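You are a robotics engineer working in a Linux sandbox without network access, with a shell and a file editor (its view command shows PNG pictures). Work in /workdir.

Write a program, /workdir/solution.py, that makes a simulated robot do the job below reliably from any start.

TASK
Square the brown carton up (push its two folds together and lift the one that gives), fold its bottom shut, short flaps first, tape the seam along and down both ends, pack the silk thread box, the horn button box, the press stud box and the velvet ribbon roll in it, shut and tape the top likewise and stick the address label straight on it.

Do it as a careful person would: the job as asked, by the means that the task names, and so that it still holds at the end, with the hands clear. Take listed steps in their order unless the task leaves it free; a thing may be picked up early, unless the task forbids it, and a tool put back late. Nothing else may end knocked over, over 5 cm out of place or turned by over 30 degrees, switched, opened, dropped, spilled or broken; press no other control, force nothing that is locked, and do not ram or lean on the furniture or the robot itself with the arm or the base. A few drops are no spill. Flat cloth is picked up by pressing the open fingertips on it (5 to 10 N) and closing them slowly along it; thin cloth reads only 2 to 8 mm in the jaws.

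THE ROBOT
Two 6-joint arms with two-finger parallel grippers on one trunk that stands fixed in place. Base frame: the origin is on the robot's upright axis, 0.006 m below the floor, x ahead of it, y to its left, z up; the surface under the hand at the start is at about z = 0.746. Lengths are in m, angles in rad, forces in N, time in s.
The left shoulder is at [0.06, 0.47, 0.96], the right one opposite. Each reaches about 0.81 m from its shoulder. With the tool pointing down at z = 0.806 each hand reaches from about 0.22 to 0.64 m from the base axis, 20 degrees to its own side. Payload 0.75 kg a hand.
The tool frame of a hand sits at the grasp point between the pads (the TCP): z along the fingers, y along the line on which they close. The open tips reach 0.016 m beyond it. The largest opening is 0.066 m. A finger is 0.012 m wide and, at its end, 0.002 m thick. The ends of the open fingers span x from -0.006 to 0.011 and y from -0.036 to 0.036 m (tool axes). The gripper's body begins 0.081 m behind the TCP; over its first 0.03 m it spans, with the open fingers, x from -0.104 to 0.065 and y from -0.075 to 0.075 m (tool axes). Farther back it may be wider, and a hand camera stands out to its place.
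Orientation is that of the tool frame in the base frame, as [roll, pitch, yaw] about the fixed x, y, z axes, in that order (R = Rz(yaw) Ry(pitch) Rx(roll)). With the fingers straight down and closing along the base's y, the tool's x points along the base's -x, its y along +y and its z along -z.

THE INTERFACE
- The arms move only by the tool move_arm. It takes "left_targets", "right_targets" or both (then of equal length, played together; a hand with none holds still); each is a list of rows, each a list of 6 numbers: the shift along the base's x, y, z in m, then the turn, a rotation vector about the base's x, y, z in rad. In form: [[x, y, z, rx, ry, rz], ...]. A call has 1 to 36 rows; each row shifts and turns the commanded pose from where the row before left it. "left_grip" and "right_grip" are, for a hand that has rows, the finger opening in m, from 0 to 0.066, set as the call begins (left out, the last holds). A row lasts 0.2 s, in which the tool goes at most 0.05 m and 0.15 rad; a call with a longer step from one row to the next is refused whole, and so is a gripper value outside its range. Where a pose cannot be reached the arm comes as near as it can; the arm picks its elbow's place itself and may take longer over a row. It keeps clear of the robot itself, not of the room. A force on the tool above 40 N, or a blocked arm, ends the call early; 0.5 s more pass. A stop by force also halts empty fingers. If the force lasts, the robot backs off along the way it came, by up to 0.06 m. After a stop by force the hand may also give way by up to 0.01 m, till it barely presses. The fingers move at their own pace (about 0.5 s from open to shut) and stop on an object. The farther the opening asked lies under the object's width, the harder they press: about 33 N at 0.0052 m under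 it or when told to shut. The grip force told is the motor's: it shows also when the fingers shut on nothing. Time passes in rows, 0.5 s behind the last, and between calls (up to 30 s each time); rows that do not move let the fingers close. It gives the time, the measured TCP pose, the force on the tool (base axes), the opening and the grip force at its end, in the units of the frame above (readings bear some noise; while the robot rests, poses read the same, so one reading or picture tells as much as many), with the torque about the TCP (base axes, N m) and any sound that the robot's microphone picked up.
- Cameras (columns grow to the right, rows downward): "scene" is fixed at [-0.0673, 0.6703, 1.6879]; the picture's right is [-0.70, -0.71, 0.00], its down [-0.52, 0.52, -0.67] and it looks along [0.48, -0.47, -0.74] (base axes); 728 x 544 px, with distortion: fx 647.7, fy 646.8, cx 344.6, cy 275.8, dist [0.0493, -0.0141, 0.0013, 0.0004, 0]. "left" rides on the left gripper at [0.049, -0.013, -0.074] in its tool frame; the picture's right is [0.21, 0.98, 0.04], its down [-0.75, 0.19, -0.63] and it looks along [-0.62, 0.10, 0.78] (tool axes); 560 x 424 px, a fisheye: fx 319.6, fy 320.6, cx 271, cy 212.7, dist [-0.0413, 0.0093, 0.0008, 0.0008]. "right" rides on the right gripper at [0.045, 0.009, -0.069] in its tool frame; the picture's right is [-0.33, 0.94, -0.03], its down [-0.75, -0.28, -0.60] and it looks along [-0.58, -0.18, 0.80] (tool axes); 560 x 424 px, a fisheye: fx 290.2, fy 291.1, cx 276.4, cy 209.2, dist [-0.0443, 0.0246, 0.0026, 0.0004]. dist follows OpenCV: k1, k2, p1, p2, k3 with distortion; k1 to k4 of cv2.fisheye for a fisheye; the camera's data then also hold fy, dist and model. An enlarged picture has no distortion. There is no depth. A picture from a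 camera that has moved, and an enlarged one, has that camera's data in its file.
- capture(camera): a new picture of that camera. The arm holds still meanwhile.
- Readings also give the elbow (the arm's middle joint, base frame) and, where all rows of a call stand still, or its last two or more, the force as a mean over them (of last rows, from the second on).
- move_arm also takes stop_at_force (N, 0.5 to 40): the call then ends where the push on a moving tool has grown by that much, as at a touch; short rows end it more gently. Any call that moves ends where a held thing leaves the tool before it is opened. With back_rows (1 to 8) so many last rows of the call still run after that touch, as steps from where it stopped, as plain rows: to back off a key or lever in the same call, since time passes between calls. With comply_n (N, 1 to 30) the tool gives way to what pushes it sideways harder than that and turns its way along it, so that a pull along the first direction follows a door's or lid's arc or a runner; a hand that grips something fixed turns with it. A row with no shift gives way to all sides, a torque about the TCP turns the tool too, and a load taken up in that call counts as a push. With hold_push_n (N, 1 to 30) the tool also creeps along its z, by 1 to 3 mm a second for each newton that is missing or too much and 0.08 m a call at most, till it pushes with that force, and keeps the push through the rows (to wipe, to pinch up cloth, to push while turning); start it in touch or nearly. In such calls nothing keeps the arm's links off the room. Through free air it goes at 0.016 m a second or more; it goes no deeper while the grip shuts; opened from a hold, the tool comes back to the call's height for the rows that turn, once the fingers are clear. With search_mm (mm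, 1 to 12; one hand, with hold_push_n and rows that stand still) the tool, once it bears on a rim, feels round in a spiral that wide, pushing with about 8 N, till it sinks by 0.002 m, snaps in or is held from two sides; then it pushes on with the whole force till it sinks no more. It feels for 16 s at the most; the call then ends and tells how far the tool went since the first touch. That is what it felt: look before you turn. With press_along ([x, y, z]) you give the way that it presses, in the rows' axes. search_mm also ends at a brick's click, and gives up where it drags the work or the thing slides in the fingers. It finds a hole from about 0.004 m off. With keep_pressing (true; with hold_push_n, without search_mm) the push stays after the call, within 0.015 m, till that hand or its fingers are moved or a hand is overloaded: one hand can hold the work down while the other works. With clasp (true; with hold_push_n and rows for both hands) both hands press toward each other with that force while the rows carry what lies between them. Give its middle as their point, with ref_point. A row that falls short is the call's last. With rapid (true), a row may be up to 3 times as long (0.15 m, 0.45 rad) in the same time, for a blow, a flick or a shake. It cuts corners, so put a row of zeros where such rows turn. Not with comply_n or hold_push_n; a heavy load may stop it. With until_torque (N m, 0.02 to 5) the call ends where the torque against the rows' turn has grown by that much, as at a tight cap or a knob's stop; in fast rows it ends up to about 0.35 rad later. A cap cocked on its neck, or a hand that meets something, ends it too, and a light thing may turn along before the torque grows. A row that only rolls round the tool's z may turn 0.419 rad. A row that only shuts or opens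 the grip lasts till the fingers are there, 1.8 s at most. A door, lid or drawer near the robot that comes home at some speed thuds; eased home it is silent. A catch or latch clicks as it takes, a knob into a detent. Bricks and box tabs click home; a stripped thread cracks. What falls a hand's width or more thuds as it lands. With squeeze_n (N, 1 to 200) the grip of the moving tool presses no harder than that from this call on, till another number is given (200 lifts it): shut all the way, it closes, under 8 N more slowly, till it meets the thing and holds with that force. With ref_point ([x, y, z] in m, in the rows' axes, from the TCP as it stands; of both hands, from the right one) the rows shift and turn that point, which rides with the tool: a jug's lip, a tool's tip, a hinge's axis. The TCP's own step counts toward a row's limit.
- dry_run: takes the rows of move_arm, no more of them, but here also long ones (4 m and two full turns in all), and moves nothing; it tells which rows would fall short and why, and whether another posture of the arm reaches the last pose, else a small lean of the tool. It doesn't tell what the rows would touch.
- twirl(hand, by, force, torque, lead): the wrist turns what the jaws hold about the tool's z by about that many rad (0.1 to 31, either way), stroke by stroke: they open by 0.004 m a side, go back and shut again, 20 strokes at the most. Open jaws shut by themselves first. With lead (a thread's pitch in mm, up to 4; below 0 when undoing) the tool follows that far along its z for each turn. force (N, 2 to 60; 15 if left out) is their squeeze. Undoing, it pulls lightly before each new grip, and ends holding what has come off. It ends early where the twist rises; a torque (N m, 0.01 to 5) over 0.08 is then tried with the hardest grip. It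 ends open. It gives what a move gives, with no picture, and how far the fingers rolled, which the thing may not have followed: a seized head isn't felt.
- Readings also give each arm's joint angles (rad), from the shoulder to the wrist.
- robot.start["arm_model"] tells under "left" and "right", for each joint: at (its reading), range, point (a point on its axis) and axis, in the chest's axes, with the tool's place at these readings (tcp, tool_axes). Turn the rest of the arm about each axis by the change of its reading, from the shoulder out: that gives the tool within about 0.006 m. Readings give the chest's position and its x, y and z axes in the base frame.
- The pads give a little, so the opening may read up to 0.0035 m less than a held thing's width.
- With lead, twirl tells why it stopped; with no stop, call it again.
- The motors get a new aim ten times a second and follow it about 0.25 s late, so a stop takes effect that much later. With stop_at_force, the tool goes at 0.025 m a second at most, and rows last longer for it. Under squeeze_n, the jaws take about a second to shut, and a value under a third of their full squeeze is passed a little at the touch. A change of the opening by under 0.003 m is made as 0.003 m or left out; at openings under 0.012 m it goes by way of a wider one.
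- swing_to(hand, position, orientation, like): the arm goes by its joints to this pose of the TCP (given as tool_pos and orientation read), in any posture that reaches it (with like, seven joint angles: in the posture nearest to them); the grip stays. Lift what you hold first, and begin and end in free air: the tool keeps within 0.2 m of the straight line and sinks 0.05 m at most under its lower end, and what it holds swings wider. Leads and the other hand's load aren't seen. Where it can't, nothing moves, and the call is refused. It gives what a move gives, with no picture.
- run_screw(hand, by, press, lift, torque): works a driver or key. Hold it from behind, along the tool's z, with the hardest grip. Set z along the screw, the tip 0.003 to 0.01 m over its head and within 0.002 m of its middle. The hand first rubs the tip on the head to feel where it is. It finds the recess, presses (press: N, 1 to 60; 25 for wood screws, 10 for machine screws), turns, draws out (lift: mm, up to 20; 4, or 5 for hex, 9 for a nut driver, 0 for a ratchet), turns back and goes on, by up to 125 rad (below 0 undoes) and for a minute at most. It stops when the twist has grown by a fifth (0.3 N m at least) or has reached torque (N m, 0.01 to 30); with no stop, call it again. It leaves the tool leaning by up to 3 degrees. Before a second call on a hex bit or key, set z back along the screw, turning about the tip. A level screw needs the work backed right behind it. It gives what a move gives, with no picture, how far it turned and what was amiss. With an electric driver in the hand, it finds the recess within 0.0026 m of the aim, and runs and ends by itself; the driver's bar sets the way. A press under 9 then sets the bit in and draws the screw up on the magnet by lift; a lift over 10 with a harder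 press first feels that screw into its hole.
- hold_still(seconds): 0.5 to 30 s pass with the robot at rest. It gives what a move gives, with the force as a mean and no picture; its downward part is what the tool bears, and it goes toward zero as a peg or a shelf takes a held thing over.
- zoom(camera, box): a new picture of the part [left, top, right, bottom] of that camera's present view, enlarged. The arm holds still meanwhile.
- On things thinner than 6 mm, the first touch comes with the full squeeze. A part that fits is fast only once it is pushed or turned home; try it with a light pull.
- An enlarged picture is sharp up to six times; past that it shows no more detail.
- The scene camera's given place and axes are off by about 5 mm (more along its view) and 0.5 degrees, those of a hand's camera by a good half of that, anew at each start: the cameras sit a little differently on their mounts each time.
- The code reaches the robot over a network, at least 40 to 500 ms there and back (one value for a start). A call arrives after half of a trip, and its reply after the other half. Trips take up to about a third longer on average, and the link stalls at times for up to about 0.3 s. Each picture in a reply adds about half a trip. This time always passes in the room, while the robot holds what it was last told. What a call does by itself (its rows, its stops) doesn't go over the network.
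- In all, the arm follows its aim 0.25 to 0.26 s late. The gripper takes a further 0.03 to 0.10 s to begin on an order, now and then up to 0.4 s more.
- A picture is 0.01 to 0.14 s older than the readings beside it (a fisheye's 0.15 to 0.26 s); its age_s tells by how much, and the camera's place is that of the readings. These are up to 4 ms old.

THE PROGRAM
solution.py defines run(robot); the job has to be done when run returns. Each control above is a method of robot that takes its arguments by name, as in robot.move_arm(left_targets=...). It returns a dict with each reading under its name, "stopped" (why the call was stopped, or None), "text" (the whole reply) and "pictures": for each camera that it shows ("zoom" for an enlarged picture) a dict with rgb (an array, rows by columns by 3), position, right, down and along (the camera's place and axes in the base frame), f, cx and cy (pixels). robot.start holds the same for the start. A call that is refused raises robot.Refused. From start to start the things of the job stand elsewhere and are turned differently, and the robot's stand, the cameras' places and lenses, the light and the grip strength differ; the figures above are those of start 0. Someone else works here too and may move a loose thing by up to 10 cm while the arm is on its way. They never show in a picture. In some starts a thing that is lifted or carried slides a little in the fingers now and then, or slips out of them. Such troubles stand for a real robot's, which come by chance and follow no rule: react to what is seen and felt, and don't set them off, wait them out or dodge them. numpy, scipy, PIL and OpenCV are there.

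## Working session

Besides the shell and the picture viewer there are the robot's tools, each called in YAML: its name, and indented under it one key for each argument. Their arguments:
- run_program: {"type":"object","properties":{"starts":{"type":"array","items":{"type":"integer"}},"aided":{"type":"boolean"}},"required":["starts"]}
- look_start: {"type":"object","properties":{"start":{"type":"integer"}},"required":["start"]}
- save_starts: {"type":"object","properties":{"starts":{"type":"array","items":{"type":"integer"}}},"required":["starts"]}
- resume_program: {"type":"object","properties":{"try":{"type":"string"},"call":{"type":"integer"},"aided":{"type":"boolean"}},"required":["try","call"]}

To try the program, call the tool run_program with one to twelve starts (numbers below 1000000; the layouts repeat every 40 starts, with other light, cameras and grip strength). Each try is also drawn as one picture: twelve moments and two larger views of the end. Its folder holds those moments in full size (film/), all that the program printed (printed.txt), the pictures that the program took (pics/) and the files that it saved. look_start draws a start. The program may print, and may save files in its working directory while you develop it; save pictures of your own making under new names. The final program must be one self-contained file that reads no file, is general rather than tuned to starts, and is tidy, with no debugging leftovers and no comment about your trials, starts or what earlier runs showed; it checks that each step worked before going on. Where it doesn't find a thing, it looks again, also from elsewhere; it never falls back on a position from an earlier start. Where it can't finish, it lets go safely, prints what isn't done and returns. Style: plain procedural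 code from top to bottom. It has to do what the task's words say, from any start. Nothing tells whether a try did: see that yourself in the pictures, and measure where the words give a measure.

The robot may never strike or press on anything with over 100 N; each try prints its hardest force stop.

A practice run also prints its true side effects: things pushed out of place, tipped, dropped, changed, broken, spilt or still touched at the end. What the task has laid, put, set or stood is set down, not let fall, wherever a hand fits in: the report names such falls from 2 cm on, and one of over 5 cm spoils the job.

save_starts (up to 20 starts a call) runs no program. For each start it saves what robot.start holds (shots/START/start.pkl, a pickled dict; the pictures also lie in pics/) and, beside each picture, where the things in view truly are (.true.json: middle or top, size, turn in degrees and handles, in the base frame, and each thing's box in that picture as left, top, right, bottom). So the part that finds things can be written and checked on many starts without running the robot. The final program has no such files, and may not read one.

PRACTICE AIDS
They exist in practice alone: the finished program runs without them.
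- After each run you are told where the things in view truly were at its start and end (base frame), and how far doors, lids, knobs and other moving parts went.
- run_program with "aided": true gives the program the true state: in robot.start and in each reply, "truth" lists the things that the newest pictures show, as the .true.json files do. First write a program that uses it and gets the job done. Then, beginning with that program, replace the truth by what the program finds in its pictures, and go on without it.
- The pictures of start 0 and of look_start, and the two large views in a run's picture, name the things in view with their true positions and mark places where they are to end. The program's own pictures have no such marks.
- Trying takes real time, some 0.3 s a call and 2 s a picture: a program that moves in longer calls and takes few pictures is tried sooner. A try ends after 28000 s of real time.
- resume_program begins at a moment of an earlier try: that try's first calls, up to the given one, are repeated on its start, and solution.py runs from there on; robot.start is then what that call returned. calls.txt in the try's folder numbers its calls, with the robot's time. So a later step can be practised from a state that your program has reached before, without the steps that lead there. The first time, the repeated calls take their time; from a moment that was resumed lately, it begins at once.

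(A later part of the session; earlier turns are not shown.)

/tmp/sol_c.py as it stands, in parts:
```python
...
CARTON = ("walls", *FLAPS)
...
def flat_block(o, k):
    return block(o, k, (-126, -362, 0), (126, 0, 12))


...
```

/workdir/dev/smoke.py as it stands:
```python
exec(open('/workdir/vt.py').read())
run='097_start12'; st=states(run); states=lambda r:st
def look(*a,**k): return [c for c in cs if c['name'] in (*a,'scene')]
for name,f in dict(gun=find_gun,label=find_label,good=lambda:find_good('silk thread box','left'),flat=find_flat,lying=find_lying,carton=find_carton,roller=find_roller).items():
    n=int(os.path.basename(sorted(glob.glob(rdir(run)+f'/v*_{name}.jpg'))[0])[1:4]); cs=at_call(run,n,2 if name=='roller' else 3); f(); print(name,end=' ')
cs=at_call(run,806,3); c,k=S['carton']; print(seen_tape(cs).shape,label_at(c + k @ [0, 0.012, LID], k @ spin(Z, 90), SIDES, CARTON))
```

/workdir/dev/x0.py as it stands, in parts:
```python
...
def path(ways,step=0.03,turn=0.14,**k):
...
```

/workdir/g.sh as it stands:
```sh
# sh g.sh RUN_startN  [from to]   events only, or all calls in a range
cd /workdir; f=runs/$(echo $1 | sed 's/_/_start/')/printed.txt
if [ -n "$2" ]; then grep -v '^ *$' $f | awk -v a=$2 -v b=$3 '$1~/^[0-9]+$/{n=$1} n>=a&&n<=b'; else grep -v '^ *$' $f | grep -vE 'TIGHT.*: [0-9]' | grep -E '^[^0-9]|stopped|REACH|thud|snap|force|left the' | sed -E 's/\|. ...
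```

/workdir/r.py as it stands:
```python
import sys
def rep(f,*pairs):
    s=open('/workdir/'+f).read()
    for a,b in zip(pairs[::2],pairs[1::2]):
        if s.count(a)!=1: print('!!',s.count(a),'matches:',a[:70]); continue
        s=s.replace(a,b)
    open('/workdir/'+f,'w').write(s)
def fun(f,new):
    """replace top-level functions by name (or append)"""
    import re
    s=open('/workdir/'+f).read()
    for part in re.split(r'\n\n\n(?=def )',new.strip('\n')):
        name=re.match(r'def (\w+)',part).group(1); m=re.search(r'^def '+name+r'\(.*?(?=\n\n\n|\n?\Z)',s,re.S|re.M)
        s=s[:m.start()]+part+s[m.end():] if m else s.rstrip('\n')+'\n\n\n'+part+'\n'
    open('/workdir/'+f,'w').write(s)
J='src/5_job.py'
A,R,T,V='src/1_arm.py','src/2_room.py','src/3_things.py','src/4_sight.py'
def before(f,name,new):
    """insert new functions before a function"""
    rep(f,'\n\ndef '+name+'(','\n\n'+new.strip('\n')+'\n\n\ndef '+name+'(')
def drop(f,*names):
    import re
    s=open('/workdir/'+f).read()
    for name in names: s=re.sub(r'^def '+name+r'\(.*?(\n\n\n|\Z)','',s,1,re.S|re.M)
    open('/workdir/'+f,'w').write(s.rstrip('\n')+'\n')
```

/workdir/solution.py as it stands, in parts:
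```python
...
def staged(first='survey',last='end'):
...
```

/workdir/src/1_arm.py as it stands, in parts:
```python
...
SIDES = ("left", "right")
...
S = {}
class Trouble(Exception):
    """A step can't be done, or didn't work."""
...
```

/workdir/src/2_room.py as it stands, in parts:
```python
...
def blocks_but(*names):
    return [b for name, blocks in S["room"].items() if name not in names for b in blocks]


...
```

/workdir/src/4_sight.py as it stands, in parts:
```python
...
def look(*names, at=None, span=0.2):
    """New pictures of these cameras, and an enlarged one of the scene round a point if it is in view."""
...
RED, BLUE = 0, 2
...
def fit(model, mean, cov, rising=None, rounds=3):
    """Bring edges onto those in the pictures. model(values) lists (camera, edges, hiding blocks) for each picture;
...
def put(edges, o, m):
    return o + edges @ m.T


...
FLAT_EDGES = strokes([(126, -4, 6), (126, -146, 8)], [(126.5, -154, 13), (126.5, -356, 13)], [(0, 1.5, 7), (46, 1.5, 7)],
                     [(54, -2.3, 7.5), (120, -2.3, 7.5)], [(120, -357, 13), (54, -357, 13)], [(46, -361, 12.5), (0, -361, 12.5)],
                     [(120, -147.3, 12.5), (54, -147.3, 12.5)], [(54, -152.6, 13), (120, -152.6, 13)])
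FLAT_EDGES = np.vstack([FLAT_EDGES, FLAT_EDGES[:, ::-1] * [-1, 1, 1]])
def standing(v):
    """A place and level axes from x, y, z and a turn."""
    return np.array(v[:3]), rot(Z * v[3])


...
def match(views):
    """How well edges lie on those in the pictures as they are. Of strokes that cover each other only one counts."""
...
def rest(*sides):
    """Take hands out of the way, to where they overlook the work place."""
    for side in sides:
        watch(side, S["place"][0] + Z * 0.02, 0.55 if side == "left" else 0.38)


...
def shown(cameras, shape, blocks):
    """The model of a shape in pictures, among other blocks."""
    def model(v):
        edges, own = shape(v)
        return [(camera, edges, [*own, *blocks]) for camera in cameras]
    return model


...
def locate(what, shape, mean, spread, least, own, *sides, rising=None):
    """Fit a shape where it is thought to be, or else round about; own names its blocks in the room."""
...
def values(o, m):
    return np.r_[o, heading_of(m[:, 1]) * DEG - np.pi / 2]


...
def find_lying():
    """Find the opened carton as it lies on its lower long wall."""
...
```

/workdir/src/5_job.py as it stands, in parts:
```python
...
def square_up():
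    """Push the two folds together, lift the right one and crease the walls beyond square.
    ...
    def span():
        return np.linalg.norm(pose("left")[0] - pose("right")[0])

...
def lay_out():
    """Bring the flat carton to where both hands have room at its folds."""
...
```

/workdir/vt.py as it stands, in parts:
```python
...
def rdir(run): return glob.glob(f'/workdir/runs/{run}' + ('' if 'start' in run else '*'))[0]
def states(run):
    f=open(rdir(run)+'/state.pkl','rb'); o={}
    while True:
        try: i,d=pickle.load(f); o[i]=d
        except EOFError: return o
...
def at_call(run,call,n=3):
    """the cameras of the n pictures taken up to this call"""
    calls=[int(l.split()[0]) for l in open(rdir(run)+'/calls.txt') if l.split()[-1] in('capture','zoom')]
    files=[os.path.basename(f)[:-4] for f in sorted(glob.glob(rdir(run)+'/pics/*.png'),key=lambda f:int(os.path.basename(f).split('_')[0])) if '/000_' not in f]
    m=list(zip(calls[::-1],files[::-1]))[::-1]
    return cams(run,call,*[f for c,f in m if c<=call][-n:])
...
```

View /workdir/pics/m.png

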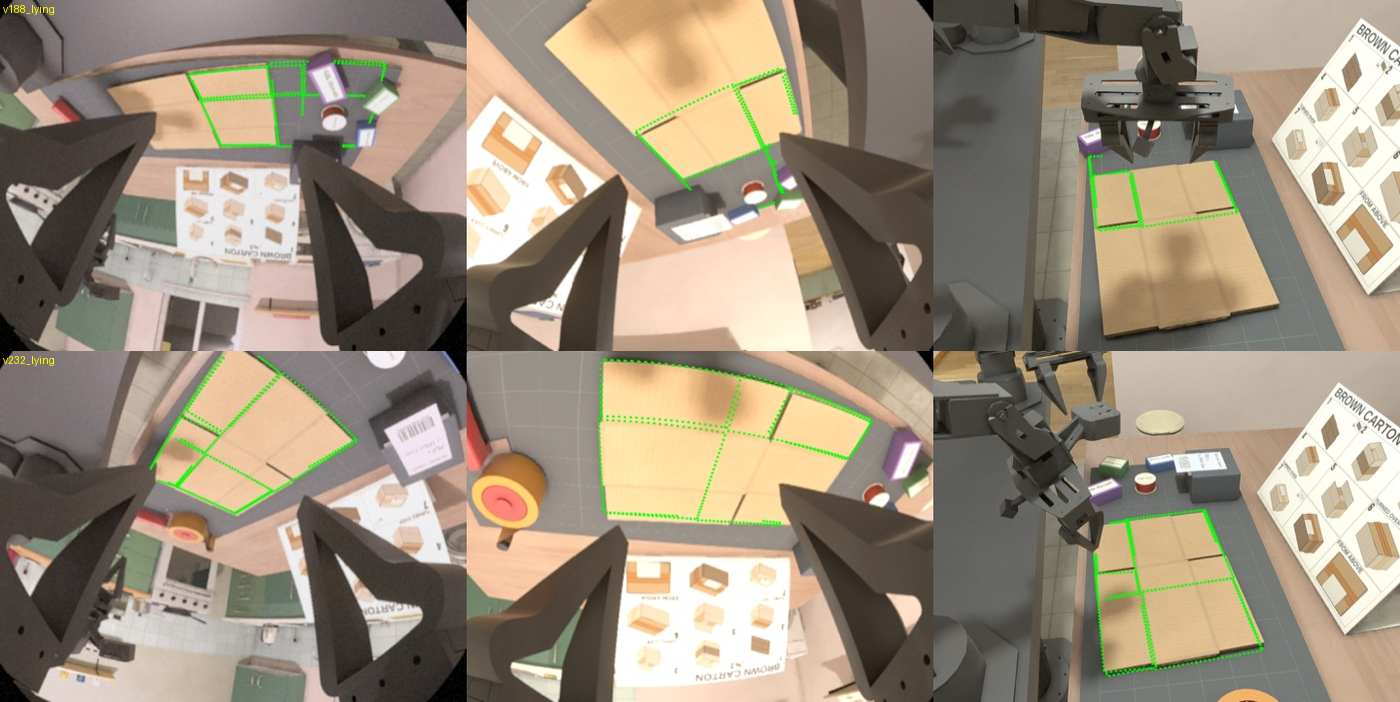

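```bash
cd /workdir && ls runs | tr '\n' ' ' | tail -c 1500; echo; cat > dev/spans.py <<'EOF'
import re,glob,numpy as np
for f in sorted(glob.glob('/workdir/runs/*/printed.txt'),key=lambda f:(int(f.split('/')[-2].split('_')[0]),f)):
    if int(f.split('/')[-2].split('_')[0])<100: continue
    t=open(f).read()
    if 'STAGE square' not in t: continue
    t=t.split('STAGE square')[1].split('STAGE')[0]
    rows=[]
    for l in t.split('\n'):
        m=re.match(r'\s*(\d+) +L\[([-\d ]+)\] e\[([-\d ]+)\].*?F\[([-\d ]+)\].*R\[([-\d ]+)\] e\[([-\d ]+)\].*?F\[([-\d ]+)\](.*)',l)
        if m: rows.append((int(m[1]),*[np.array(m[i].split(),int) for i in range(2,8)],m[8]))
    out=[]
    for i,r in enumerate(rows[:14]):
        if i>1 and r[4][2]-rows[i-1][4][2]>25 and rows[i-1][4][2]-rows[1][4][2]<12:
            q=rows[i-1]
            s0,s1=np.linalg.norm(q[1]-q[4]),np.linalg.norm(r[1]-r[4]); s2=np.linalg.norm(rows[i+1][1]-rows[i+1][4])
            out.append(f"up{q[4][2]-rows[1][4][2]} FL{q[3][1]} FR{q[6][1]} s0 {s0:.0f} d {s1-s0:.0f} {s2-s0:.0f} eL{r[2][1]} eR{r[5][1]} {re.findall(r'W-?[0-9]+',r[7])}")
    print(f.split('/')[-2],' | '.join(out))
EOF
python3 dev/spans.py
```

```text
_start9 061_start9 062_start9 063_start9 064_start9 065_start9 066_start9 067_start9 068_start9 069_start9 070_start9 071_start9 072_start9 073_start9 074_start9 075_start9 076_start9 077_start9 078_start9 079_start9 080_start9 081_start9 082_start9 083_start9 084_start9 085_start10 085_start12 085_start18 085_start3 085_start7 085_start9 086_start12 086_start3 086_start9 087_start7 088_start7 089_start7 090_start7 091_start13 092_start12 092_start17 092_start5 092_start8 093_start12 093_start13 093_start3 093_start8 094_start0 094_start12 094_start13 094_start3 095_start12 096_start0 096_start12 096_start13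 096_start3 097_start0 097_start12 097_start13 097_start3 098_start1 098_start2 098_start4 098_start6 099_start1 099_start2 099_start4 099_start6 100_start1 100_start2 100_start3 100_start4 100_start5 100_start6 100_start7 100_start8 101_start0 101_start10 101_start11 101_start14 101_start15 101_start5 101_start8 101_start9 102_start0 102_start11 102_start14 102_start16 102_start17 102_start18 102_start19 102_start8 103_start16 104_start16 105_start11 106_start11 107_start11 108_start11 109_start11 110_start1 110_start11 110_start12 110_start13 110_start17 110_start19 110_start3 110_start4 111_start20 111_start21 111_start22 111_start23 111_start24 111_start25 111_start26 111_start27 111_start28 111_start29 112_start29 113_start29 115_start26 115_start27 116_start40 116_start45 116_start47 116_start48 116_start49 116_start54 116_start63 116_start65 116_start66 116_start69 
100_start1 up0 FL17 FR-15 s0 369 d -11 -53 eL11 eR-7 ['W30']
100_start2 up4 FL25 FR-16 s0 370 d -13 -52 eL7 eR-12 ['W31']
100_start3 up3 FL20 FR-14 s0 368 d -13 -52 eL10 eR-14 ['W33']
100_start4 up3 FL25 FR-19 s0 372 d -13 -51 eL11 eR-11 ['W32']
100_start5 up3 FL20 FR-13 s0 368 d -14 -52 eL8 eR-15 ['W32']
100_start6 up1 FL17 FR-14 s0 367 d 1 -0 eL14 eR-19 ['W2'] | up1 FL20 FR-20 s0 367 d -11 -50 eL12 eR-8 ['W30']
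100_start7 up4 FL17 FR-14 s0 367 d -11 -51 eL10 eR-9 ['W31']
100_start8 up4 FL23 FR-16 s0 369 d -12 -50 eL7 eR-15 ['W32']
101_start0 up3 FL25 FR-18 s0 371 d -13 -53 eL10 eR-13 ['W32']
101_start10 up4 FL20 FR-14 s0 368 d -12 -52 eL9 eR-11 ['W31']
101_start11 up3 FL23 FR-19 s0 370 d -11 -48 eL10 eR-10 ['W30']
101_start14 up4 FL26 FR-18 s0 372 d -13 -53 eL10 eR-10 ['W32']
101_start15 up2 FL20 FR-14 s0 367 d -12 -51 eL13 eR-9 ['W30']
101_start5 up3 FL20 FR-14 s0 371 d -14 -54 eL7 eR-17 ['W33']
101_start8 up2 FL24 FR-15 s0 370 d -12 -47 eL8 eR-20 ['W31']
101_start9 up4 FL18 FR-12 s0 366 d -12 -50 eL9 eR-9 ['W31']
102_start0 up1 FL25 FR-15 s0 369 d -12 -51 eL9 eR-13 ['W31']
102_start11 up3 FL26 FR-21 s0 371 d -12 -52 eL10 eR-10 ['W31']
102_start14 up4 FL26 FR-18 s0 372 d -13 -55 eL10 eR-9 ['W32']
102_start16 up4 FL19 FR-13 s0 367 d -13 -54 eL9 eR-12 ['W32']
102_start17 up2 FL23 FR-14 s0 371 d -15 -55 eL7 eR-13 ['W33']
102_start18 up5 FL22 FR-15 s0 367 d -14 -49 eL8 eR-10 ['W31']
102_start19 up3 FL21 FR-15 s0 369 d -14 -53 eL6 eR-13 ['W32']
102_start8 up5 FL23 FR-16 s0 370 d -13 -53 eL7 eR-19 ['W32']
110_start1 up3 FL19 FR-16 s0 366 d -10 -50 eL9 eR-9 ['W30']
110_start11 up2 FL25 FR-18 s0 372 d -12 -52 eL11 eR-10 ['W31']
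110_start12 up2 FL20 FR-15 s0 367 d -10 -53 eL9 eR-7 ['W30']
110_start13 up5 FL26 FR-18 s0 366 d -12 -47 eL6 eR-8 ['W31']
110_start17 up2 FL17 FR-12 s0 370 d -2 0 eL7 eR-34 ['W2'] | up6 FL19 FR-16 s0 370 d -15 -57 eL8 eR-20 ['W34']
110_start19 up4 FL22 FR-14 s0 369 d -13 -51 eL6 eR-13 ['W32']
110_start3 up3 FL22 FR-15 s0 369 d -13 -52 eL8 eR-14 ['W32']
110_start4 up4 FL25 FR-18 s0 373 d -13 -51 eL11 eR-11 ['W32']
115_start26 
115_start27 
116_start40 up4 FL26 FR-17 s0 369 d -13 -50 eL7 eR-12 ['W32']
116_start45 up4 FL20 FR-14 s0 370 d -15 -55 eL6 eR-16 ['W33']
116_start47 up4 FL19 FR-15 s0 367 d -11 -49 eL10 eR-10 ['W31']
116_start48 up1 FL23 FR-16 s0 368 d -1 -0 eL7 eR-32 ['W2'] | up4 FL25 FR-22 s0 369 d -12 -53 eL8 eR-19 ['W32']
116_start49 up5 FL17 FR-12 s0 367 d -12 -52 eL9 eR-10 ['W31']
116_start54 up5 FL25 FR-21 s0 373 d -13 -55 eL9 eR-11 ['W32']
116_start63 up1 FL21 FR-15 s0 367 d -12 -48 eL8 eR-13 ['W31']
116_start65 up4 FL23 FR-16 s0 369 d -30 -61 eL1 eR0 ['W2']
116_start66 up4 FL18 FR-14 s0 367 d -12 -53 eL10 eR-10 ['W31']
116_start69 up3 FL23 FR-17 s0 369 d -12 -52 eL8 eR-11 ['W31']
```

```bash
cd /workdir && cp -r src bak/src_116 && cat s.sh b.sh e.sh f.sh; cat dev/t.py; sed -n 1,200p dev/aid.py | head -150; head -30 src/1_arm.py
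```

```text
# sh s.sh RUN FIRST LAST  (resume at a stage)   |  ST=n sh s.sh - survey LAST
cd /workdir; echo "def main(robot):
    for n in ('long flaps','short flaps'): S.get('room',{}).pop(n,0)
    staged('$2','${3:-end}')" > dev/t.py
if [ "$1" = - ]; then sh b.sh; else r=$(basename $(ls -d runs/$1* | head -1)); n=$(grep "STAGE $2 at" runs/$r/printed.txt | awk '{print $4}'); echo "resume $r $n"; sh b.sh $r $n; fi
cd /workdir; (echo "RESUME='$1 $2'.split(); DRY=False"; cat src/*.py dev/h.py dev/aid.py dev/t.py) > solution.py; python3 dev/dry.py $ST
cd /workdir; python3 -c "
import sys; sys.path.insert(0,'/workdir')
from r import *
exec(sys.stdin.read())"
# final build
cd /workdir; cat src/*.py > solution.py; python3 - <<'PY'
import ast,re,collections
s=open('/workdir/solution.py').read(); t=ast.parse(s)
uses=collections.Counter(n.id for n in ast.walk(t) if isinstance(n,ast.Name) and isinstance(n.ctx,ast.Load))
defs=[n.name for n in ast.walk(t) if isinstance(n,(ast.FunctionDef,ast.ClassDef))]+[x.id for n in t.body if isinstance(n,ast.Assign) for g in n.targets for x in ast.walk(g) if isinstance(x,ast.Name)]+[(a.asname or a.name) for n in t.body if isinstance(n,(ast.Import,ast.ImportFrom)) for a in n.names]
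print('unused',[d for d in defs if not uses[d]])
for f in ast.walk(t):
    if isinstance(f,ast.FunctionDef):
        st={n.id for n in ast.walk(f) if isinstance(n,ast.Name) and isinstance(n.ctx,ast.Store)}|{a.arg for a in f.args.args}
        ld={n.id for n in ast.walk(f) if isinstance(n,ast.Name) and isinstance(n.ctx,ast.Load)}
        if st-ld-{'_'}: print(f.name,st-ld-{'_'})
import builtins
allst={n.id for n in ast.walk(t) if isinstance(n,ast.Name) and isinstance(n.ctx,ast.Store)}|{n.arg for n in ast.walk(t) if isinstance(n,ast.arg)}|set(defs)|set(dir(builtins))|{n.name for n in ast.walk(t) if isinstance(n,ast.ExceptHandler)}
print('undefined',set(uses)-allst)
print(len(s.split('\n')),'lines, longest',max(map(len,s.split('\n'))), [w for w in ('open(','truth','pickle','imread','imwrite') if w in s])
PY
def main(robot):
    for n in ('long flaps','short flaps'): S.get('room',{}).pop(n,0)
    staged('survey','end')

import sys
def tblock(n):
    t=S['T'][n]; return [(np.array(t['centre']),rot(Z*t['yaw']*D),np.array(t['size'])/2)]
def I(v): return str(np.round(v).astype(int).tolist()).replace(' ','')
def skew(): return S['board'][0]-tboard()[0]
def dry_survey():
    o,B=S['board']=tboard(); S['gun']=gunframe(); S['label']=o+B@[.08,.3,.075],B
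    S['room']={'board':[block(o,B,(-200,-600,-100),(600,600,0))],'feeder':[block(o,B,(42,240,0),(165,360,76))],'label':[block(o,B,(22,262,72),(137,338,77))],
      'leaflet':[block(o+B@[0.2,0,-0.012],B@rot(Y*30*D),(0,-280,0),(100,340,300))],'gun':gun_blocks(*gunframe())}
    for n in GOODS: S['room'][n]=tblock(n)
    S['flat']=flat() if 'brown carton left wall' in S['T'] else (o+B@[0.005,0.18,0],B); dry_find_flat()
_slide=slide
def slide(spot,places):
    print('   SLIDE',I((places[-1][0]-places[0][0])@S['board'][1]*1000),round(heading_of(places[0][1].T@places[-1][1][:,0]))); _slide(spot,places); S['slid']=places[-1]; S.pop('slid') if 'carton' in S else 0
    if DRY and 'carton' not in S: S['flat']=places[-1]
_drag=drag_gun
def drag_gun(g): print('   DRAG gun',I((g[0]-S['gun'][0])*1000),round(heading_of(S['gun'][1].T@g[1][:,0]))); _drag(g)
def dry_find_gun(): note_lying_gun(*(S['gun'] if 'home' in S else gunframe()))
_pushing=pushing
def pushing(side,p,m,f): return (p,m) if DRY and (side in S['pinned'] or sys._getframe(1).f_code.co_name=='level') else _pushing(side,p,m,f)
_aside=move_aside
def move_aside(n,*f): print('   ASIDE',n[:5]); _aside(n,*f)
def dry_find_flat(): S['room']['walls']=[block(*S['flat'],(-126,-362,0),(126,0,12))]
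RNG=None
def dry_find_carton(*free):
    if RNG and len(free)==2:
        c,k=S['carton']; note_carton(c+RNG.normal(0,0.006,3)*[1,1,0],spin(Z,RNG.normal(0,1.5))@k,S['flaps'],S['shear'])
def dry_find_lying(): return *S['room']['walls'][0][:2],0
def off_survey(r): return 'board',I((S['board'][0]-tboard()[0])*1000),'zero',I(ZERO['left']*1000),I(ZERO['right']*1000)
def off_find_flat(r): g=S.pop('slid',0); return I((S['flat'][0]-skew()-flat()[0])*1000),*(['miss',I((S['flat'][0]-g[0])@g[1]*1000),round(heading_of(g[1].T@S['flat'][1][:,0]))] if g else [])
def off_find_gun(r): t=S['T']['red tape gun']; return I((S['gun'][0]-skew()-t['centre']+S['gun'][1]@Z*.029)*1000),round(heading_of(S['gun'][1][:,0])-t['yaw']),*(['TILT',t['tilt'],round(S['gun'][1][2,2],1)] if t['tilt']>5 or S['gun'][1][2,2]<.9 else [])
def off_find_label(r): return I((S['label'][0]-skew()-S['T']['address label']['centre'])*1000),
def off_find_good(r,n,side):
    a,b=S['room'][n][0],tblock(n)[0]; return n[:5],I((a[0]-skew()-b[0])*1000),round((heading_of(a[1][:,0])-S['T'][n]['yaw']+90)%180-90)*('roll' not in n),I(a[2]*2000),'t',round(np.degrees(np.arccos(min(1,a[1][2,2])))),S['T'][n]['tilt']
def off_find_lying(r): return I((r[0]-skew()-tcarton()[0])*1000),round(r[2])
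def off_find_carton(r,*a):
    c,k=S['carton']; up=c[2]-S['board'][0][2]>0.08; names=('back','left','front','right') if up else ('front','left','back','right'); F=S['fresh']; e=[]; f=[]
    for i,n in enumerate(names):
        w='brown carton'+('' if n=='front' else f' {n} wall'); fl=f"brown carton {n} {'bottom' if up else 'top'} flap"
        if w in F: e.append((wall_frame(c,k,i,S['shear'])[0]-skew()-F[w]['centre'])[:2]*1000)
        f.append(f"{S['flaps'][i]:.0f}"+('?' if fl not in F else f"({F[fl]['now']:.0f})" if abs(F[fl]['now']-S['flaps'][i])>3 else ''))
    return I(np.mean(e,0)),round(np.abs(e).max()),'at',I((c-S['place'][0])[:2]*1000),round(heading_of(S['place'][1].T@k[:,0])),'sh',round(S['shear']),'fl',*f
def off_find_roller(r):
    t=S['T']['red tape gun']; p,m=pose('right'); G0=m@S['roller'][1]
    h=np.array(t['handles'][0]) if 'handles' in t else None
    def res(v):
        G=rot(v)@G0; r=[np.arccos(G[2,2])-t['tilt']*D,np.cross(G[:,0],[np.cos(t['yaw']*D),np.sin(t['yaw']*D),0])[2],*(v*0.02)]
        return r+(list((h-t['centre']-G@[-0.094,-0.017,0])/0.095) if h is not None else list(np.cross(G[:,1],G0[:,1])*0.2))
    s=least_squares(res,np.zeros(3)); G=rot(s.x)@G0; R=t['centre']+G@[0.141,-0.051,0]+skew()
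    return I(np.degrees(rotvec(G0.T@G))),I(S['carton'][1].T@(p+m@S['roller'][0]-R)*1000),'slip',I(np.degrees(rotvec(S['roller'][1]@GUN_GRASP)))
def off_seen_tape(r,*a): return ' '.join('-' if v!=v else f'{v*100:.0f}' for v in r),
def dry_find_roller():
    v=np.r_[0,0,0,0,float(os.environ.get("SW",0))*DEG,0]; note_gun(*gun_in_jaws(v)); return v
def dry_label_at(o,m,s,u): return 0 if u==CARTON else None
def off_label_at(r,*a): return 'label',r
def dry_seen_tape(*a): return np.ones(3)
_look=look
def look(*a,**k): return [] if DRY else _look(*a,**k)
_fit=fit; _best_fit=best_fit; LAST={}
def fit(model,*a):
    r=_fit(model,*a); LAST.update(m=model,r=r); return r
def best_fit(model,*a):
    old=LAST.get('b') if sys._getframe(1).f_code.co_name=='fitted' else None
    r=_best_fit(model,*a); b=old if old and (old[1][2]-.2).sum()>(r[2]-.2).sum() else (model,r); LAST.update(m=b[0],r=b[1],b=b); return r
def overlay(name):
    ims=[]
    for c,e,b in LAST['m'](LAST['r'][0]):
        sc=480/c['rgb'].shape[1]; im=cv2.resize((255*(c['rgb']/255.)**0.7).astype(np.uint8),(480,round(c['rgb'].shape[0]*sc)),interpolation=cv2.INTER_AREA)
        for u in (project(c,e[in_view(c,e[:,0],b),0])+0.5)*sc-0.5: cv2.circle(im,tuple(np.rint(u*16).astype(int).tolist()),10,(0,255,0),-1,cv2.LINE_AA,4)
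        ims.append(cv2.resize(im,(480,362)))
    cv2.imwrite(f"v{S['robot'].n:03d}_{name}.jpg",np.hstack(ims)[:,:,::-1])
def hook(name):
    f=globals()[name]
    def g(*a):
        if DRY: return globals().get('dry_'+name,lambda *a:None)(*a)
        S['fresh']={}; t=time.process_time(); LAST.clear()
        try: r=f(*a)
        finally:
            if LAST: overlay(name[5:])
        try: o=globals()['off_'+name](r,*a)
        except Exception as e: o=(str(r)[:30] if name!='find_board' else '',)
        say(name[5:],*((f"q{LAST['r'][2].mean():.2f}/{len(LAST['r'][2])}",) if LAST else ()),*o,*([f'{time.process_time()-t:.0f}s'] if time.process_time()-t>8 else [])); return r
    globals()[name]=g
for _n in [n for n in globals() if n in('survey','label_at') or n.startswith(('find_','seen_')) and n!='find_goods']: hook(_n)
STAGES='survey things square stand brace seal1 aside turn open silk horn press velvet seal2 peel label tidy end'.split()
class Done(Exception): pass
def staged(first='survey',last='end'):
    def stage(n):
        if STAGES.index(n)<STAGES.index(first): return False
        S.update(staged=S['robot'].n,stagename=n); S['robot'].dump(); print('STAGE',n,'at',S['robot'].n)
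        if STAGES.index(n)>STAGES.index(last): raise Done
        return True
    try:
        for n,(_,*step) in zip(STAGES,STEPS):
            if stage(n):
                if DRY and not os.environ.get('AT'): step[0](*step[1:])
                elif not attempt(*step): print('GAVE UP',n); return
        stage('end')
    except Done: pass
_choose=choose
def choose(what,options,score,enough=0.015,least=0.002):
    t=time.time(); b=_choose(what,options,score,enough,least); s=score(b)
    if s<enough or time.time()-t>3: print(f'   TIGHT {what}: {s*1000:.0f} ({time.time()-t:.0f}s)')
    return b
_margin=margin; CALLS=[]
def margin(side,poses,opening=0.0,near=None,**o):
    v=_margin(side,poses,opening,near,**o); CALLS.append((v,side,poses,opening,near,o)); del CALLS[:-1500]; return v
def explain(side,poses,opening,near,o):
    global LOW,HIGH
    out=[]; bad=0
    for j,at in enumerate(poses):
        lo,hi=LOW,HIGH; LOW,HIGH=lo-9,hi+9; q=posture(side,*at); LOW,HIGH=lo,hi; qq=postures(side,poses)[1]; q=qq[j] if qq else q
        if q is None: d=np.linalg.norm(at[0]-at[1]@(Z*HAND+TIP)-SHOULDER[side]); out.append(f'far{d*1000:.0f}'); bad=max(bad,d-0.59); continue
        s=np.minimum(q-LOW,HIGH-q); c={f'q{s.argmin()}={q[s.argmin()]:.2f}':slack(side,q)}; sk=set(S['room'])
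        c['robot']=clearance(side,q,opening,skip=sk,beside=o.get('beside',()))
        if near: c['near']=clearance(side,q,opening,skip=sk,near=near[j])
        for n in S['room']:
            if n not in o.get('skip',()): c[n]=clearance(side,q,opening,skip=sk-{n},touch=o.get('touch',()))
        n=min(c,key=c.get); out.append(f'{n}:{c[n]*1000:.0f}' if c[n]<0.012 else f'({q[3]:.1f},{q[4]:.1f},{q[5]:.1f})' if j in(0,len(poses)-1) else '.'); bad=max(bad,0.012-c[n])
    return bad,side[0]+' z'+str(poses[0][1][:,2].round(2))+' '+' '.join(out)
def why(n=3):
    for side in SIDES:
        for b,t in sorted(explain(*c[1:]) for c in CALLS if c[1]==side and c[0]<0.012)[:n]: print('   WHY',t)
_choose2=choose
def choose(what,options,score,enough=0.015,least=0.002):
    if not isinstance(options,type(x for x in ())) or 'flaps' not in what and 'turn the' not in what: CALLS.clear()
    try: b=_choose2(what,options,score,enough,least)
    except Trouble:
        if os.environ.get('W'): why()
        raise
    finally: CALLS.clear()
    if os.environ.get('W') and score(b)<enough: why(1)
    return b
_move=move
def slowly(n):
    """split the next moves into single poses, for n calls"""
    global move
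    left=[n]
    def f(l=None,r=None,**k):
        l=k.pop('left',l); r=k.pop('right',r)
        if k.get('step')==0.045: return _move(l,r,**k)
        for i in range(len(l or r)):
            _move(l and [l[i]],r and [r[i]],**k); left[0]-=1
            if left[0]==0: peek(S['carton'][0]+Z*0.08,0.13); raise Done
        return True
    move=f
_travel=travel
def travel(side,way,opening=None):
    if os.environ.get('TR'):
"""Erect a flat carton, tape its bottom, pack four goods in it, tape its top and label it.

The file runs from the arms through room to move and sight to the steps of the job, which STEPS lists near the end."""

import math
from contextlib import suppress
from itertools import groupby, product

import cv2
import numpy as np
from scipy import ndimage
from scipy.linalg import block_diag
from scipy.spatial import KDTree
from scipy.spatial.transform import Rotation

X, Y, Z = np.eye(3)
DEG = np.pi / 180
SIDES = ("left", "right")
SHOULDER = {"left": np.array([0.06, 0.47, 0.96]), "right": np.array([0.06, -0.47, 0.96])}
MIRROR = {"left": np.array([-1, 1, 1, -1, 1, -1]), "right": np.ones(6)}
UPPER, BEND, FORE, HAND = 0.30585, 0.19595, 0.3, 0.1997
LOW = np.array([-3.0, -1.75, 0.36, -3.0, -1.78, -3.0])
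HIGH = np.array([3.0, 1.21, 3.05, 3.0, 2.16, 3.0])
STIFFNESS = np.array([150, 265, 227, 60, 100, 10])
TIP = np.array([0.002, 0, 0.016])

BASE = {side: (SHOULDER[side], np.eye(3)) for side in SIDES}
ZERO = {side: np.zeros(6) for side in SIDES}
S = {}
```

```bash
cd /workdir && sh e.sh <<'EOF'
rep(A,"from itertools import groupby, product","from itertools import cycle, groupby, islice, product")
rep(J,"""    for force, up in ((12, 0.004), (18, 0.004), (23, 0.004), (28, 0.0055), (32, 0.003)):
""","""    for force, up in islice(S["pushes"], len(PUSHES)):
""","""        if span() < flat_span - 0.007:
            break
""","""        if span() < flat_span - 0.021:
            raise Trouble("a fingertip has slipped off its fold")
        if span() < flat_span - 0.007:
            break
""","""def fold_shifts(angle, front):""","""# Forces with which the right fold is tried in turn, and heights of the fingertips over the board.
PUSHES = ((12, 0.004), (18, 0.004), (23, 0.003), (28, 0.0055), (32, 0.003))


def fold_shifts(angle, front):""",
"""            rest("left", "right")
            if abs(find_lying()[2]) < 35:
                return
        else:
            lay_out()
        square_up()""","""            rest("left", "right")
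            S["lifted"] = not lies_flat()
        if not S["lifted"]:
            lay_out()
        elif abs(find_lying()[2]) < 35:
            return
        square_up()""",
"lifted=False, taped=False)","pushes=cycle(PUSHES), lifted=False, taped=False)")
fun(V,'''
def find_flat():
    S["flat"] = standing(locate("flat carton", flat_shape, values(*S["flat"]), [0.015, 0.015, 0.0005, 0.08], 0.45, CARTON, "right", rising=RED))
    S["room"]["walls"] = [flat_block(*S["flat"])]
''')
before(V,"find_flat",'''
def flat_shape(v):
    return put(FLAT_EDGES, *standing(v)), []
''')
before(V,"resting_gun",'''
def lies_flat():
    """Whether the carton is seen to lie flat, about where it did."""
    model = shown(look(*SIDES, at=flat_block(*S["flat"])[0]), flat_shape, blocks_but("leaflet", "board", *CARTON))
    return fit(model, values(*S["flat"]), np.diag([0.02, 0.02, 0.0005, 0.1]) ** 2, RED)[2].mean() > 0.6
''')
EOF
cat dev/h.py | head -120
cat > dev/lf.py <<'EOF'
exec(open('/workdir/vt.py').read())
import re
for r in sys.argv[1:]:
    for f in sorted(glob.glob(rdir(r)+'/v*_lying.jpg'))[:2]+sorted(glob.glob(rdir(r)+'/v*_flat.jpg'))[-1:]:
        n=int(re.findall(r'v(\d+)_',f)[0]); st=states(r)
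        cs=at_call(r,n); first=int(re.findall(r'v(\d+)_',sorted(glob.glob(rdir(r)+'/v*_flat.jpg'))[-1])[0])
        S['flat']=st[first+2]['flat']
        model=shown(cs,flat_shape,blocks_but("leaflet","board",*CARTON))
        q=fit(model,values(*S["flat"]),np.diag([0.02,0.02,0.0005,0.1])**2,RED)[2]
        print(r,os.path.basename(f),round(float(q.mean()),2),len(q),end=' | ')
    print()
EOF
python3 dev/lf.py 116_start65 116_start40 116_start45 116_start47 116_start48 116_start49 116_start54 116_start63 116_start66 116_start69
```

```text
from scipy.optimize import least_squares
import pickle, os, time, traceback, warnings
warnings.simplefilter('ignore')
np.set_printoptions(precision=4,suppress=True,linewidth=200)
D=DEG
DOWN=np.diag([-1.,1,-1])
VERB=[1]
class Wrap:
    def __init__(s,r,n): s.r=r; s.n=n; s.Refused=r.Refused; s.start=r.start; s.f=open('state.pkl','wb'); s.last=None; s.mid=False
    def dump(s):
        if s.last and VERB[0]:
            r=S['reply']; k,kw=s.last; o=''
            for h in SIDES:
                if h+'_targets' in kw or kw.get('hand')==h:
                    a,b=pose(h); p,m=aim(h)
                    o+=f"{h[0].upper()}{(a*1000).round().astype(int)} e{((a-p)*1000).round().astype(int)} {np.degrees(np.linalg.norm(rotvec(b@m.T))):.0f}d F{np.round(r[h+'_contact_force']).astype(int)} g{r[h+'_grip_width']*1000:.1f} "
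            if o and not s.mid: print(s.n,' '.join(o.split()),r['stopped'] or '','REACH' if 'out of reach' in r['text'] else '',*[f'{k}: {v}' for k,v in r.items() if not k.startswith(('left_','right_','chest')) and 'allow' not in k and 'stop' not in k and k not in('stopped','text','time','arm_model','truth','pictures')],tline())
        s.last=None
        d={k:v for k,v in S.items() if k not in('robot','shots','fresh')}
        if 'scene' in d: d['scene']={k:v for k,v in d['scene'].items() if k not in('rgb','shade','slopes','free','robot')}
        d['reply']=d['reply']; d['reply']={k:v for k,v in d['reply'].items() if k not in('pictures','truth')}
        pickle.dump((s.n,d),s.f); s.f.flush()
    def __getattr__(s,k):
        def f(**kw):
            s.dump(); s.n+=1; r=getattr(s.r,k)(**kw); s.last=(k,kw); s.mid=len(kw.get('left_targets',kw.get('right_targets',[])))==36 and not r['stopped']; truth(r); return r
        return f
def truth(r):
    S.setdefault('fresh',{}).update({t['name']:t for t in r.get('truth',[])})
    S.setdefault('T',{}).update({t['name']:t for t in r.get('truth',[])})
    for t in r.get('truth',[]):
        if t['name'].endswith('wall'): S['wall']=180-t['now'] if 'back' in t['name'] else t['now']
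def tline():
    o=f"| W{S.get('wall',0):.0f} "; T=S['T']
    for n in sorted(T):
        t=T[n]
        if 'now' in t:
            if abs(t['now'])>2.5 and 'wall' not in n: o+=''.join(w[0] for w in n.split()[2:4]).upper()+f"={t['now']:.0f} "
        elif n in('brown carton','red tape gun')[:S.get('tn',1)]: o+=f"{n.split()[-1][0]}{[round(1000*v) for v in t.get('centre',t.get('top'))]} y{t.get('yaw'):.0f} t{t.get('tilt')} ".replace(', ',',')
    if o==S.get('tline'): return ''
    S['tline']=o
    return o
def say(*a):
    S['robot'].dump(); print('  ',*a,tline())
def load_state():
    f=open(f'/workdir/runs/{RESUME[0]}/state.pkl','rb'); o=None
    try:
        while True:
            i,d=pickle.load(f)
            if i==int(RESUME[1]) and (o is None or d.get('staged')==i and o.get('stagename')!=d.get('stagename')): o=d
    except EOFError: return o
def run(robot):
    n=0; S.update(reply=robot.start,room={},load=dict.fromkeys(SIDES),held={s:[] for s in SIDES},packed=[],pinned={},taped=False,lifted=False)
    for s in SIDES: S[s]={}; reset_aim(s)
    if RESUME:
        n=int(RESUME[1]); f=open(f'/workdir/runs/{RESUME[0]}/state.pkl','rb')
        d=load_state()
        if 'r' in d:
            for s in SIDES: p,m=d.pop(s); reset_aim(s,(p+m@TIP,m))
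            d.pop('r')
        S.update(d); S['reply']=robot.start
        if 'errors' in S: note_errors(S['errors']); S['scene']['free']=np.zeros((544,728)); S['place']=S.get('place') or 'gun' in S and work_place(); 'gun' in S and S.setdefault('home',(S['gun'][0]+S['gun'][1][:,1]*S.get('aside',0),S['gun'][1]))
    else: S['cam']={k:v for k,v in robot.start['pictures']['scene'].items() if k!='rgb'}
    S['robot']=Wrap(robot,n); truth(robot.start)
    try: main(S['robot'])
    except Exception: S['robot'].dump(); print("\n".join(l for l in traceback.format_exc().split("\n") if l.startswith("  File") or not l.startswith(" "))[-500:])
    finally: S['robot'].dump(); print('END',S['robot'].n,round(S['reply']['time'])); print(' '*3000)
def peek(p,half=0.2):
    c=S['scene']; uv=project(c,p); h=half*c['f']/np.dot(np.array(p)-c['position'],c['along'])
    w=h*4/3; u=np.clip(uv[0],w,728-w); v=np.clip(uv[1],h,544-h)
    return S['robot'].zoom(camera='scene',box=[int(max(0,u-w)),int(max(0,v-h)),int(min(728,u+w)),int(min(544,v+h))])
def cap(c='scene'): return S['robot'].capture(camera=c)
def variant(starts):
    b=np.array(S['T']['black project board']['centre'][:2])
    P={0:(.469,-.283),1:(.419,-.157),2:(.42,-.164),3:(.522,-.234),4:(.483,-.283),5:(.483,-.093),6:(.469,-.148),7:(.45,-.178),8:(.485,-.198),9:(.441,-.153),10:(.464,-.194),11:(.482,-.305),12:(.403,-.207),13:(.39,-.405),14:(.479,-.331),15:(.482,-.172),16:(.479,-.136),17:(.504,-.105),18:(.456,-.226),19:(.458,-.123)}
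    return int(np.argmin([np.linalg.norm(b-P[s]) for s in starts]))
def wall(): return S['wall']
def ang(n): return S['T'][f'brown carton {n} flap']['now']
def tboard():
    b=S['T']['black project board']; return np.array(b['centre'])+Z*0.006,rot(Z*(b['yaw']+90)*D)
def tcarton():
    """middle of the walls; axes: x front->back wall, y right->left wall, z toward the bottom flaps"""
    c={k:np.array(S['T'][('brown carton '+k).strip()]['centre']) for k in('','back wall','left wall','right wall')}
    y=unit(c['left wall']-c['right wall']); x=c['back wall']-c['']; x=unit(x-y*(x@y))
    return sum(c.values())/4,np.column_stack([x,y,np.cross(x,y)])
def flat():
    t=S['T']['brown carton left wall']; i=S['T']['brown carton inside']; C=rot(Z*(i['yaw']+90)*D)
    o=np.array(t['centre'])+C@[0,0.075,0]; o[2]=S['T']['black project board']['foot_top_z'][1]
    return o,C
def sync():
    for s in SIDES: take_up(s)
def cstate():
    c,K=tcarton(); say('carton',(c*1000).round(),'x',K[:,0].round(2),'z',K[:,2].round(2))
def qs(side,p,m): print(side,posture(side,p,m))
def gunframe():
    o,B=tboard(); return o+B@[0.007,-0.321,0],B@rot(Z*10*D)
def lean(tilt, heading=90):
    """The direction that is tilt degrees from straight down, toward a heading."""
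    t, h = tilt * DEG, heading * DEG
    return np.array([np.sin(t) * np.cos(h), np.sin(t) * np.sin(h), -np.cos(t)])


def lab():
    t=S['T']['address label']; say('label',t['centre'],t['yaw'],t['tilt'],t['foot_top_z'])
116_start65 v188_lying.jpg 0.84 500 | 116_start65 v194_lying.jpg 0.88 129 | 116_start65 v157_flat.jpg 0.8 199 | 
116_start40 v201_lying.jpg 0.17 521 | 116_start40 v207_lying.jpg 0.18 520 | 116_start40 v181_flat.jpg 0.83 255 | 
116_start45 v158_lying.jpg 0.19 525 | 116_start45 v164_lying.jpg 0.19 527 | 116_start45 v139_flat.jpg 0.86 244 | 
116_start47 v142_lying.jpg 0.19 531 | 116_start47 v148_lying.jpg 0.19 531 | 116_start47 v123_flat.jpg 0.88 306 | 
116_start48 v172_lying.jpg 0.21 546 | 116_start48 v178_lying.jpg 0.22 544 | 116_start48 v147_flat.jpg 0.82 162 | 
116_start49 v152_lying.jpg 0.17 494 | 116_start49 v158_lying.jpg 0.18 491 | 116_start49 v132_flat.jpg 0.85 202 | 
116_start54 v194_lying.jpg 0.14 529 | 116_start54 v200_lying.jpg 0.14 528 | 116_start54 v175_flat.jpg 0.7 236 | 
116_start63 v165_lying.jpg 0.21 545 | 116_start63 v171_lying.jpg 0.17 524 | 116_start63 v145_flat.jpg 0.92 201 | 
116_start66 v161_lying.jpg 0.19 560 | 116_start66 v167_lying.jpg 0.18 561 | 116_start66 v141_flat.jpg 0.87 247 | 
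116_start69 v167_lying.jpg 0.18 568 | 116_start69 v173_lying.jpg 0.17 568 | 116_start69 v148_flat.jpg 0.77 240 | 
```

```bash
cd /workdir && sh e.sh <<'EOF'
rep('dev/h.py',"taped=False,lifted=False)","taped=False,lifted=False,pushes=cycle(PUSHES))","('robot','shots','fresh')","('robot','shots','fresh','pushes')")
EOF
python3 dev/smoke.py 2>&1 | tail -3; ST=12 sh s.sh - survey end | tail -3; sh s.sh 116_start65 square stand | tail -5; grep -n "RESUME=" solution.py | head -2
```

```text
gun label good flat lying carton roller (15,) 0.01581221324861088
END 417 1132
resume 116_start65 125
END 165 330
1:RESUME='116_start65 125'.split(); DRY=False
```

```bash
cd /workdir && for s in 66 69 63 40 45 47 48 49 54; do echo "== $s"; sh g.sh 116_$s | grep -E "Trouble|stopped|thud|left the|DRAG|GAVE|END|REACH|force" | cut -c1-140; done
```

```text
== 66
END 754 1810
== 69
END 757 1857
== 63
END 740 1533
== 40
END 795 1709
== 45
END 752 1651
== 47
Trouble: stopped in row 1 (right hand): the held thing left the tool; the commanded pose is now the measured one
459 R[320 40 854] e[0 0 0] F[2 4 3] g27.7 stopped in row 1 (right hand): the held thing left the tool; the commanded pose is now the measure
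Trouble: stopped in row 7 (right hand): the held thing left the tool; the commanded pose is now the measured one
570 R[386 27 830] e[0 0 0] F[-3 -6 0] g32.8 stopped in row 7 (right hand): the held thing left the tool; the commanded pose is now the measu
END 784 1734
== 48
END 733 1602
== 49
Trouble: the tape gun has slid in the jaws
END 767 1688
== 54
END 810 1875
```

resume_program:
  try: "116_start65"
  call: 125
  aided: true

```text
start 65: the simulator could not run this start; take another
```

```bash
cd /workdir; ls -dt runs/* | head -3; ls runs/117* 2>/dev/null; df -h /workdir | tail -1; du -sh runs; free -m
```

```text
runs/116_start54
runs/116_start69
runs/116_start47
/dev/vda        252G  9.3G   72G  12% /
7.7G	runs
               total        used        free      shared  buff/cache   available
Mem:            3984         352        3656          13         199        3631
Swap:              0           0           0
```

```bash
cd /workdir && cat > dev/t.py <<'EOF'
def main(robot):
    S['pushes']=cycle(((12,0.0075),(12,0.0065))+PUSHES[1:])
    staged('survey','stand')
EOF
ST=12 sh b.sh | tail -2; head -1 solution.py
```

```text
END 42 113
RESUME=' '.split(); DRY=False
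```

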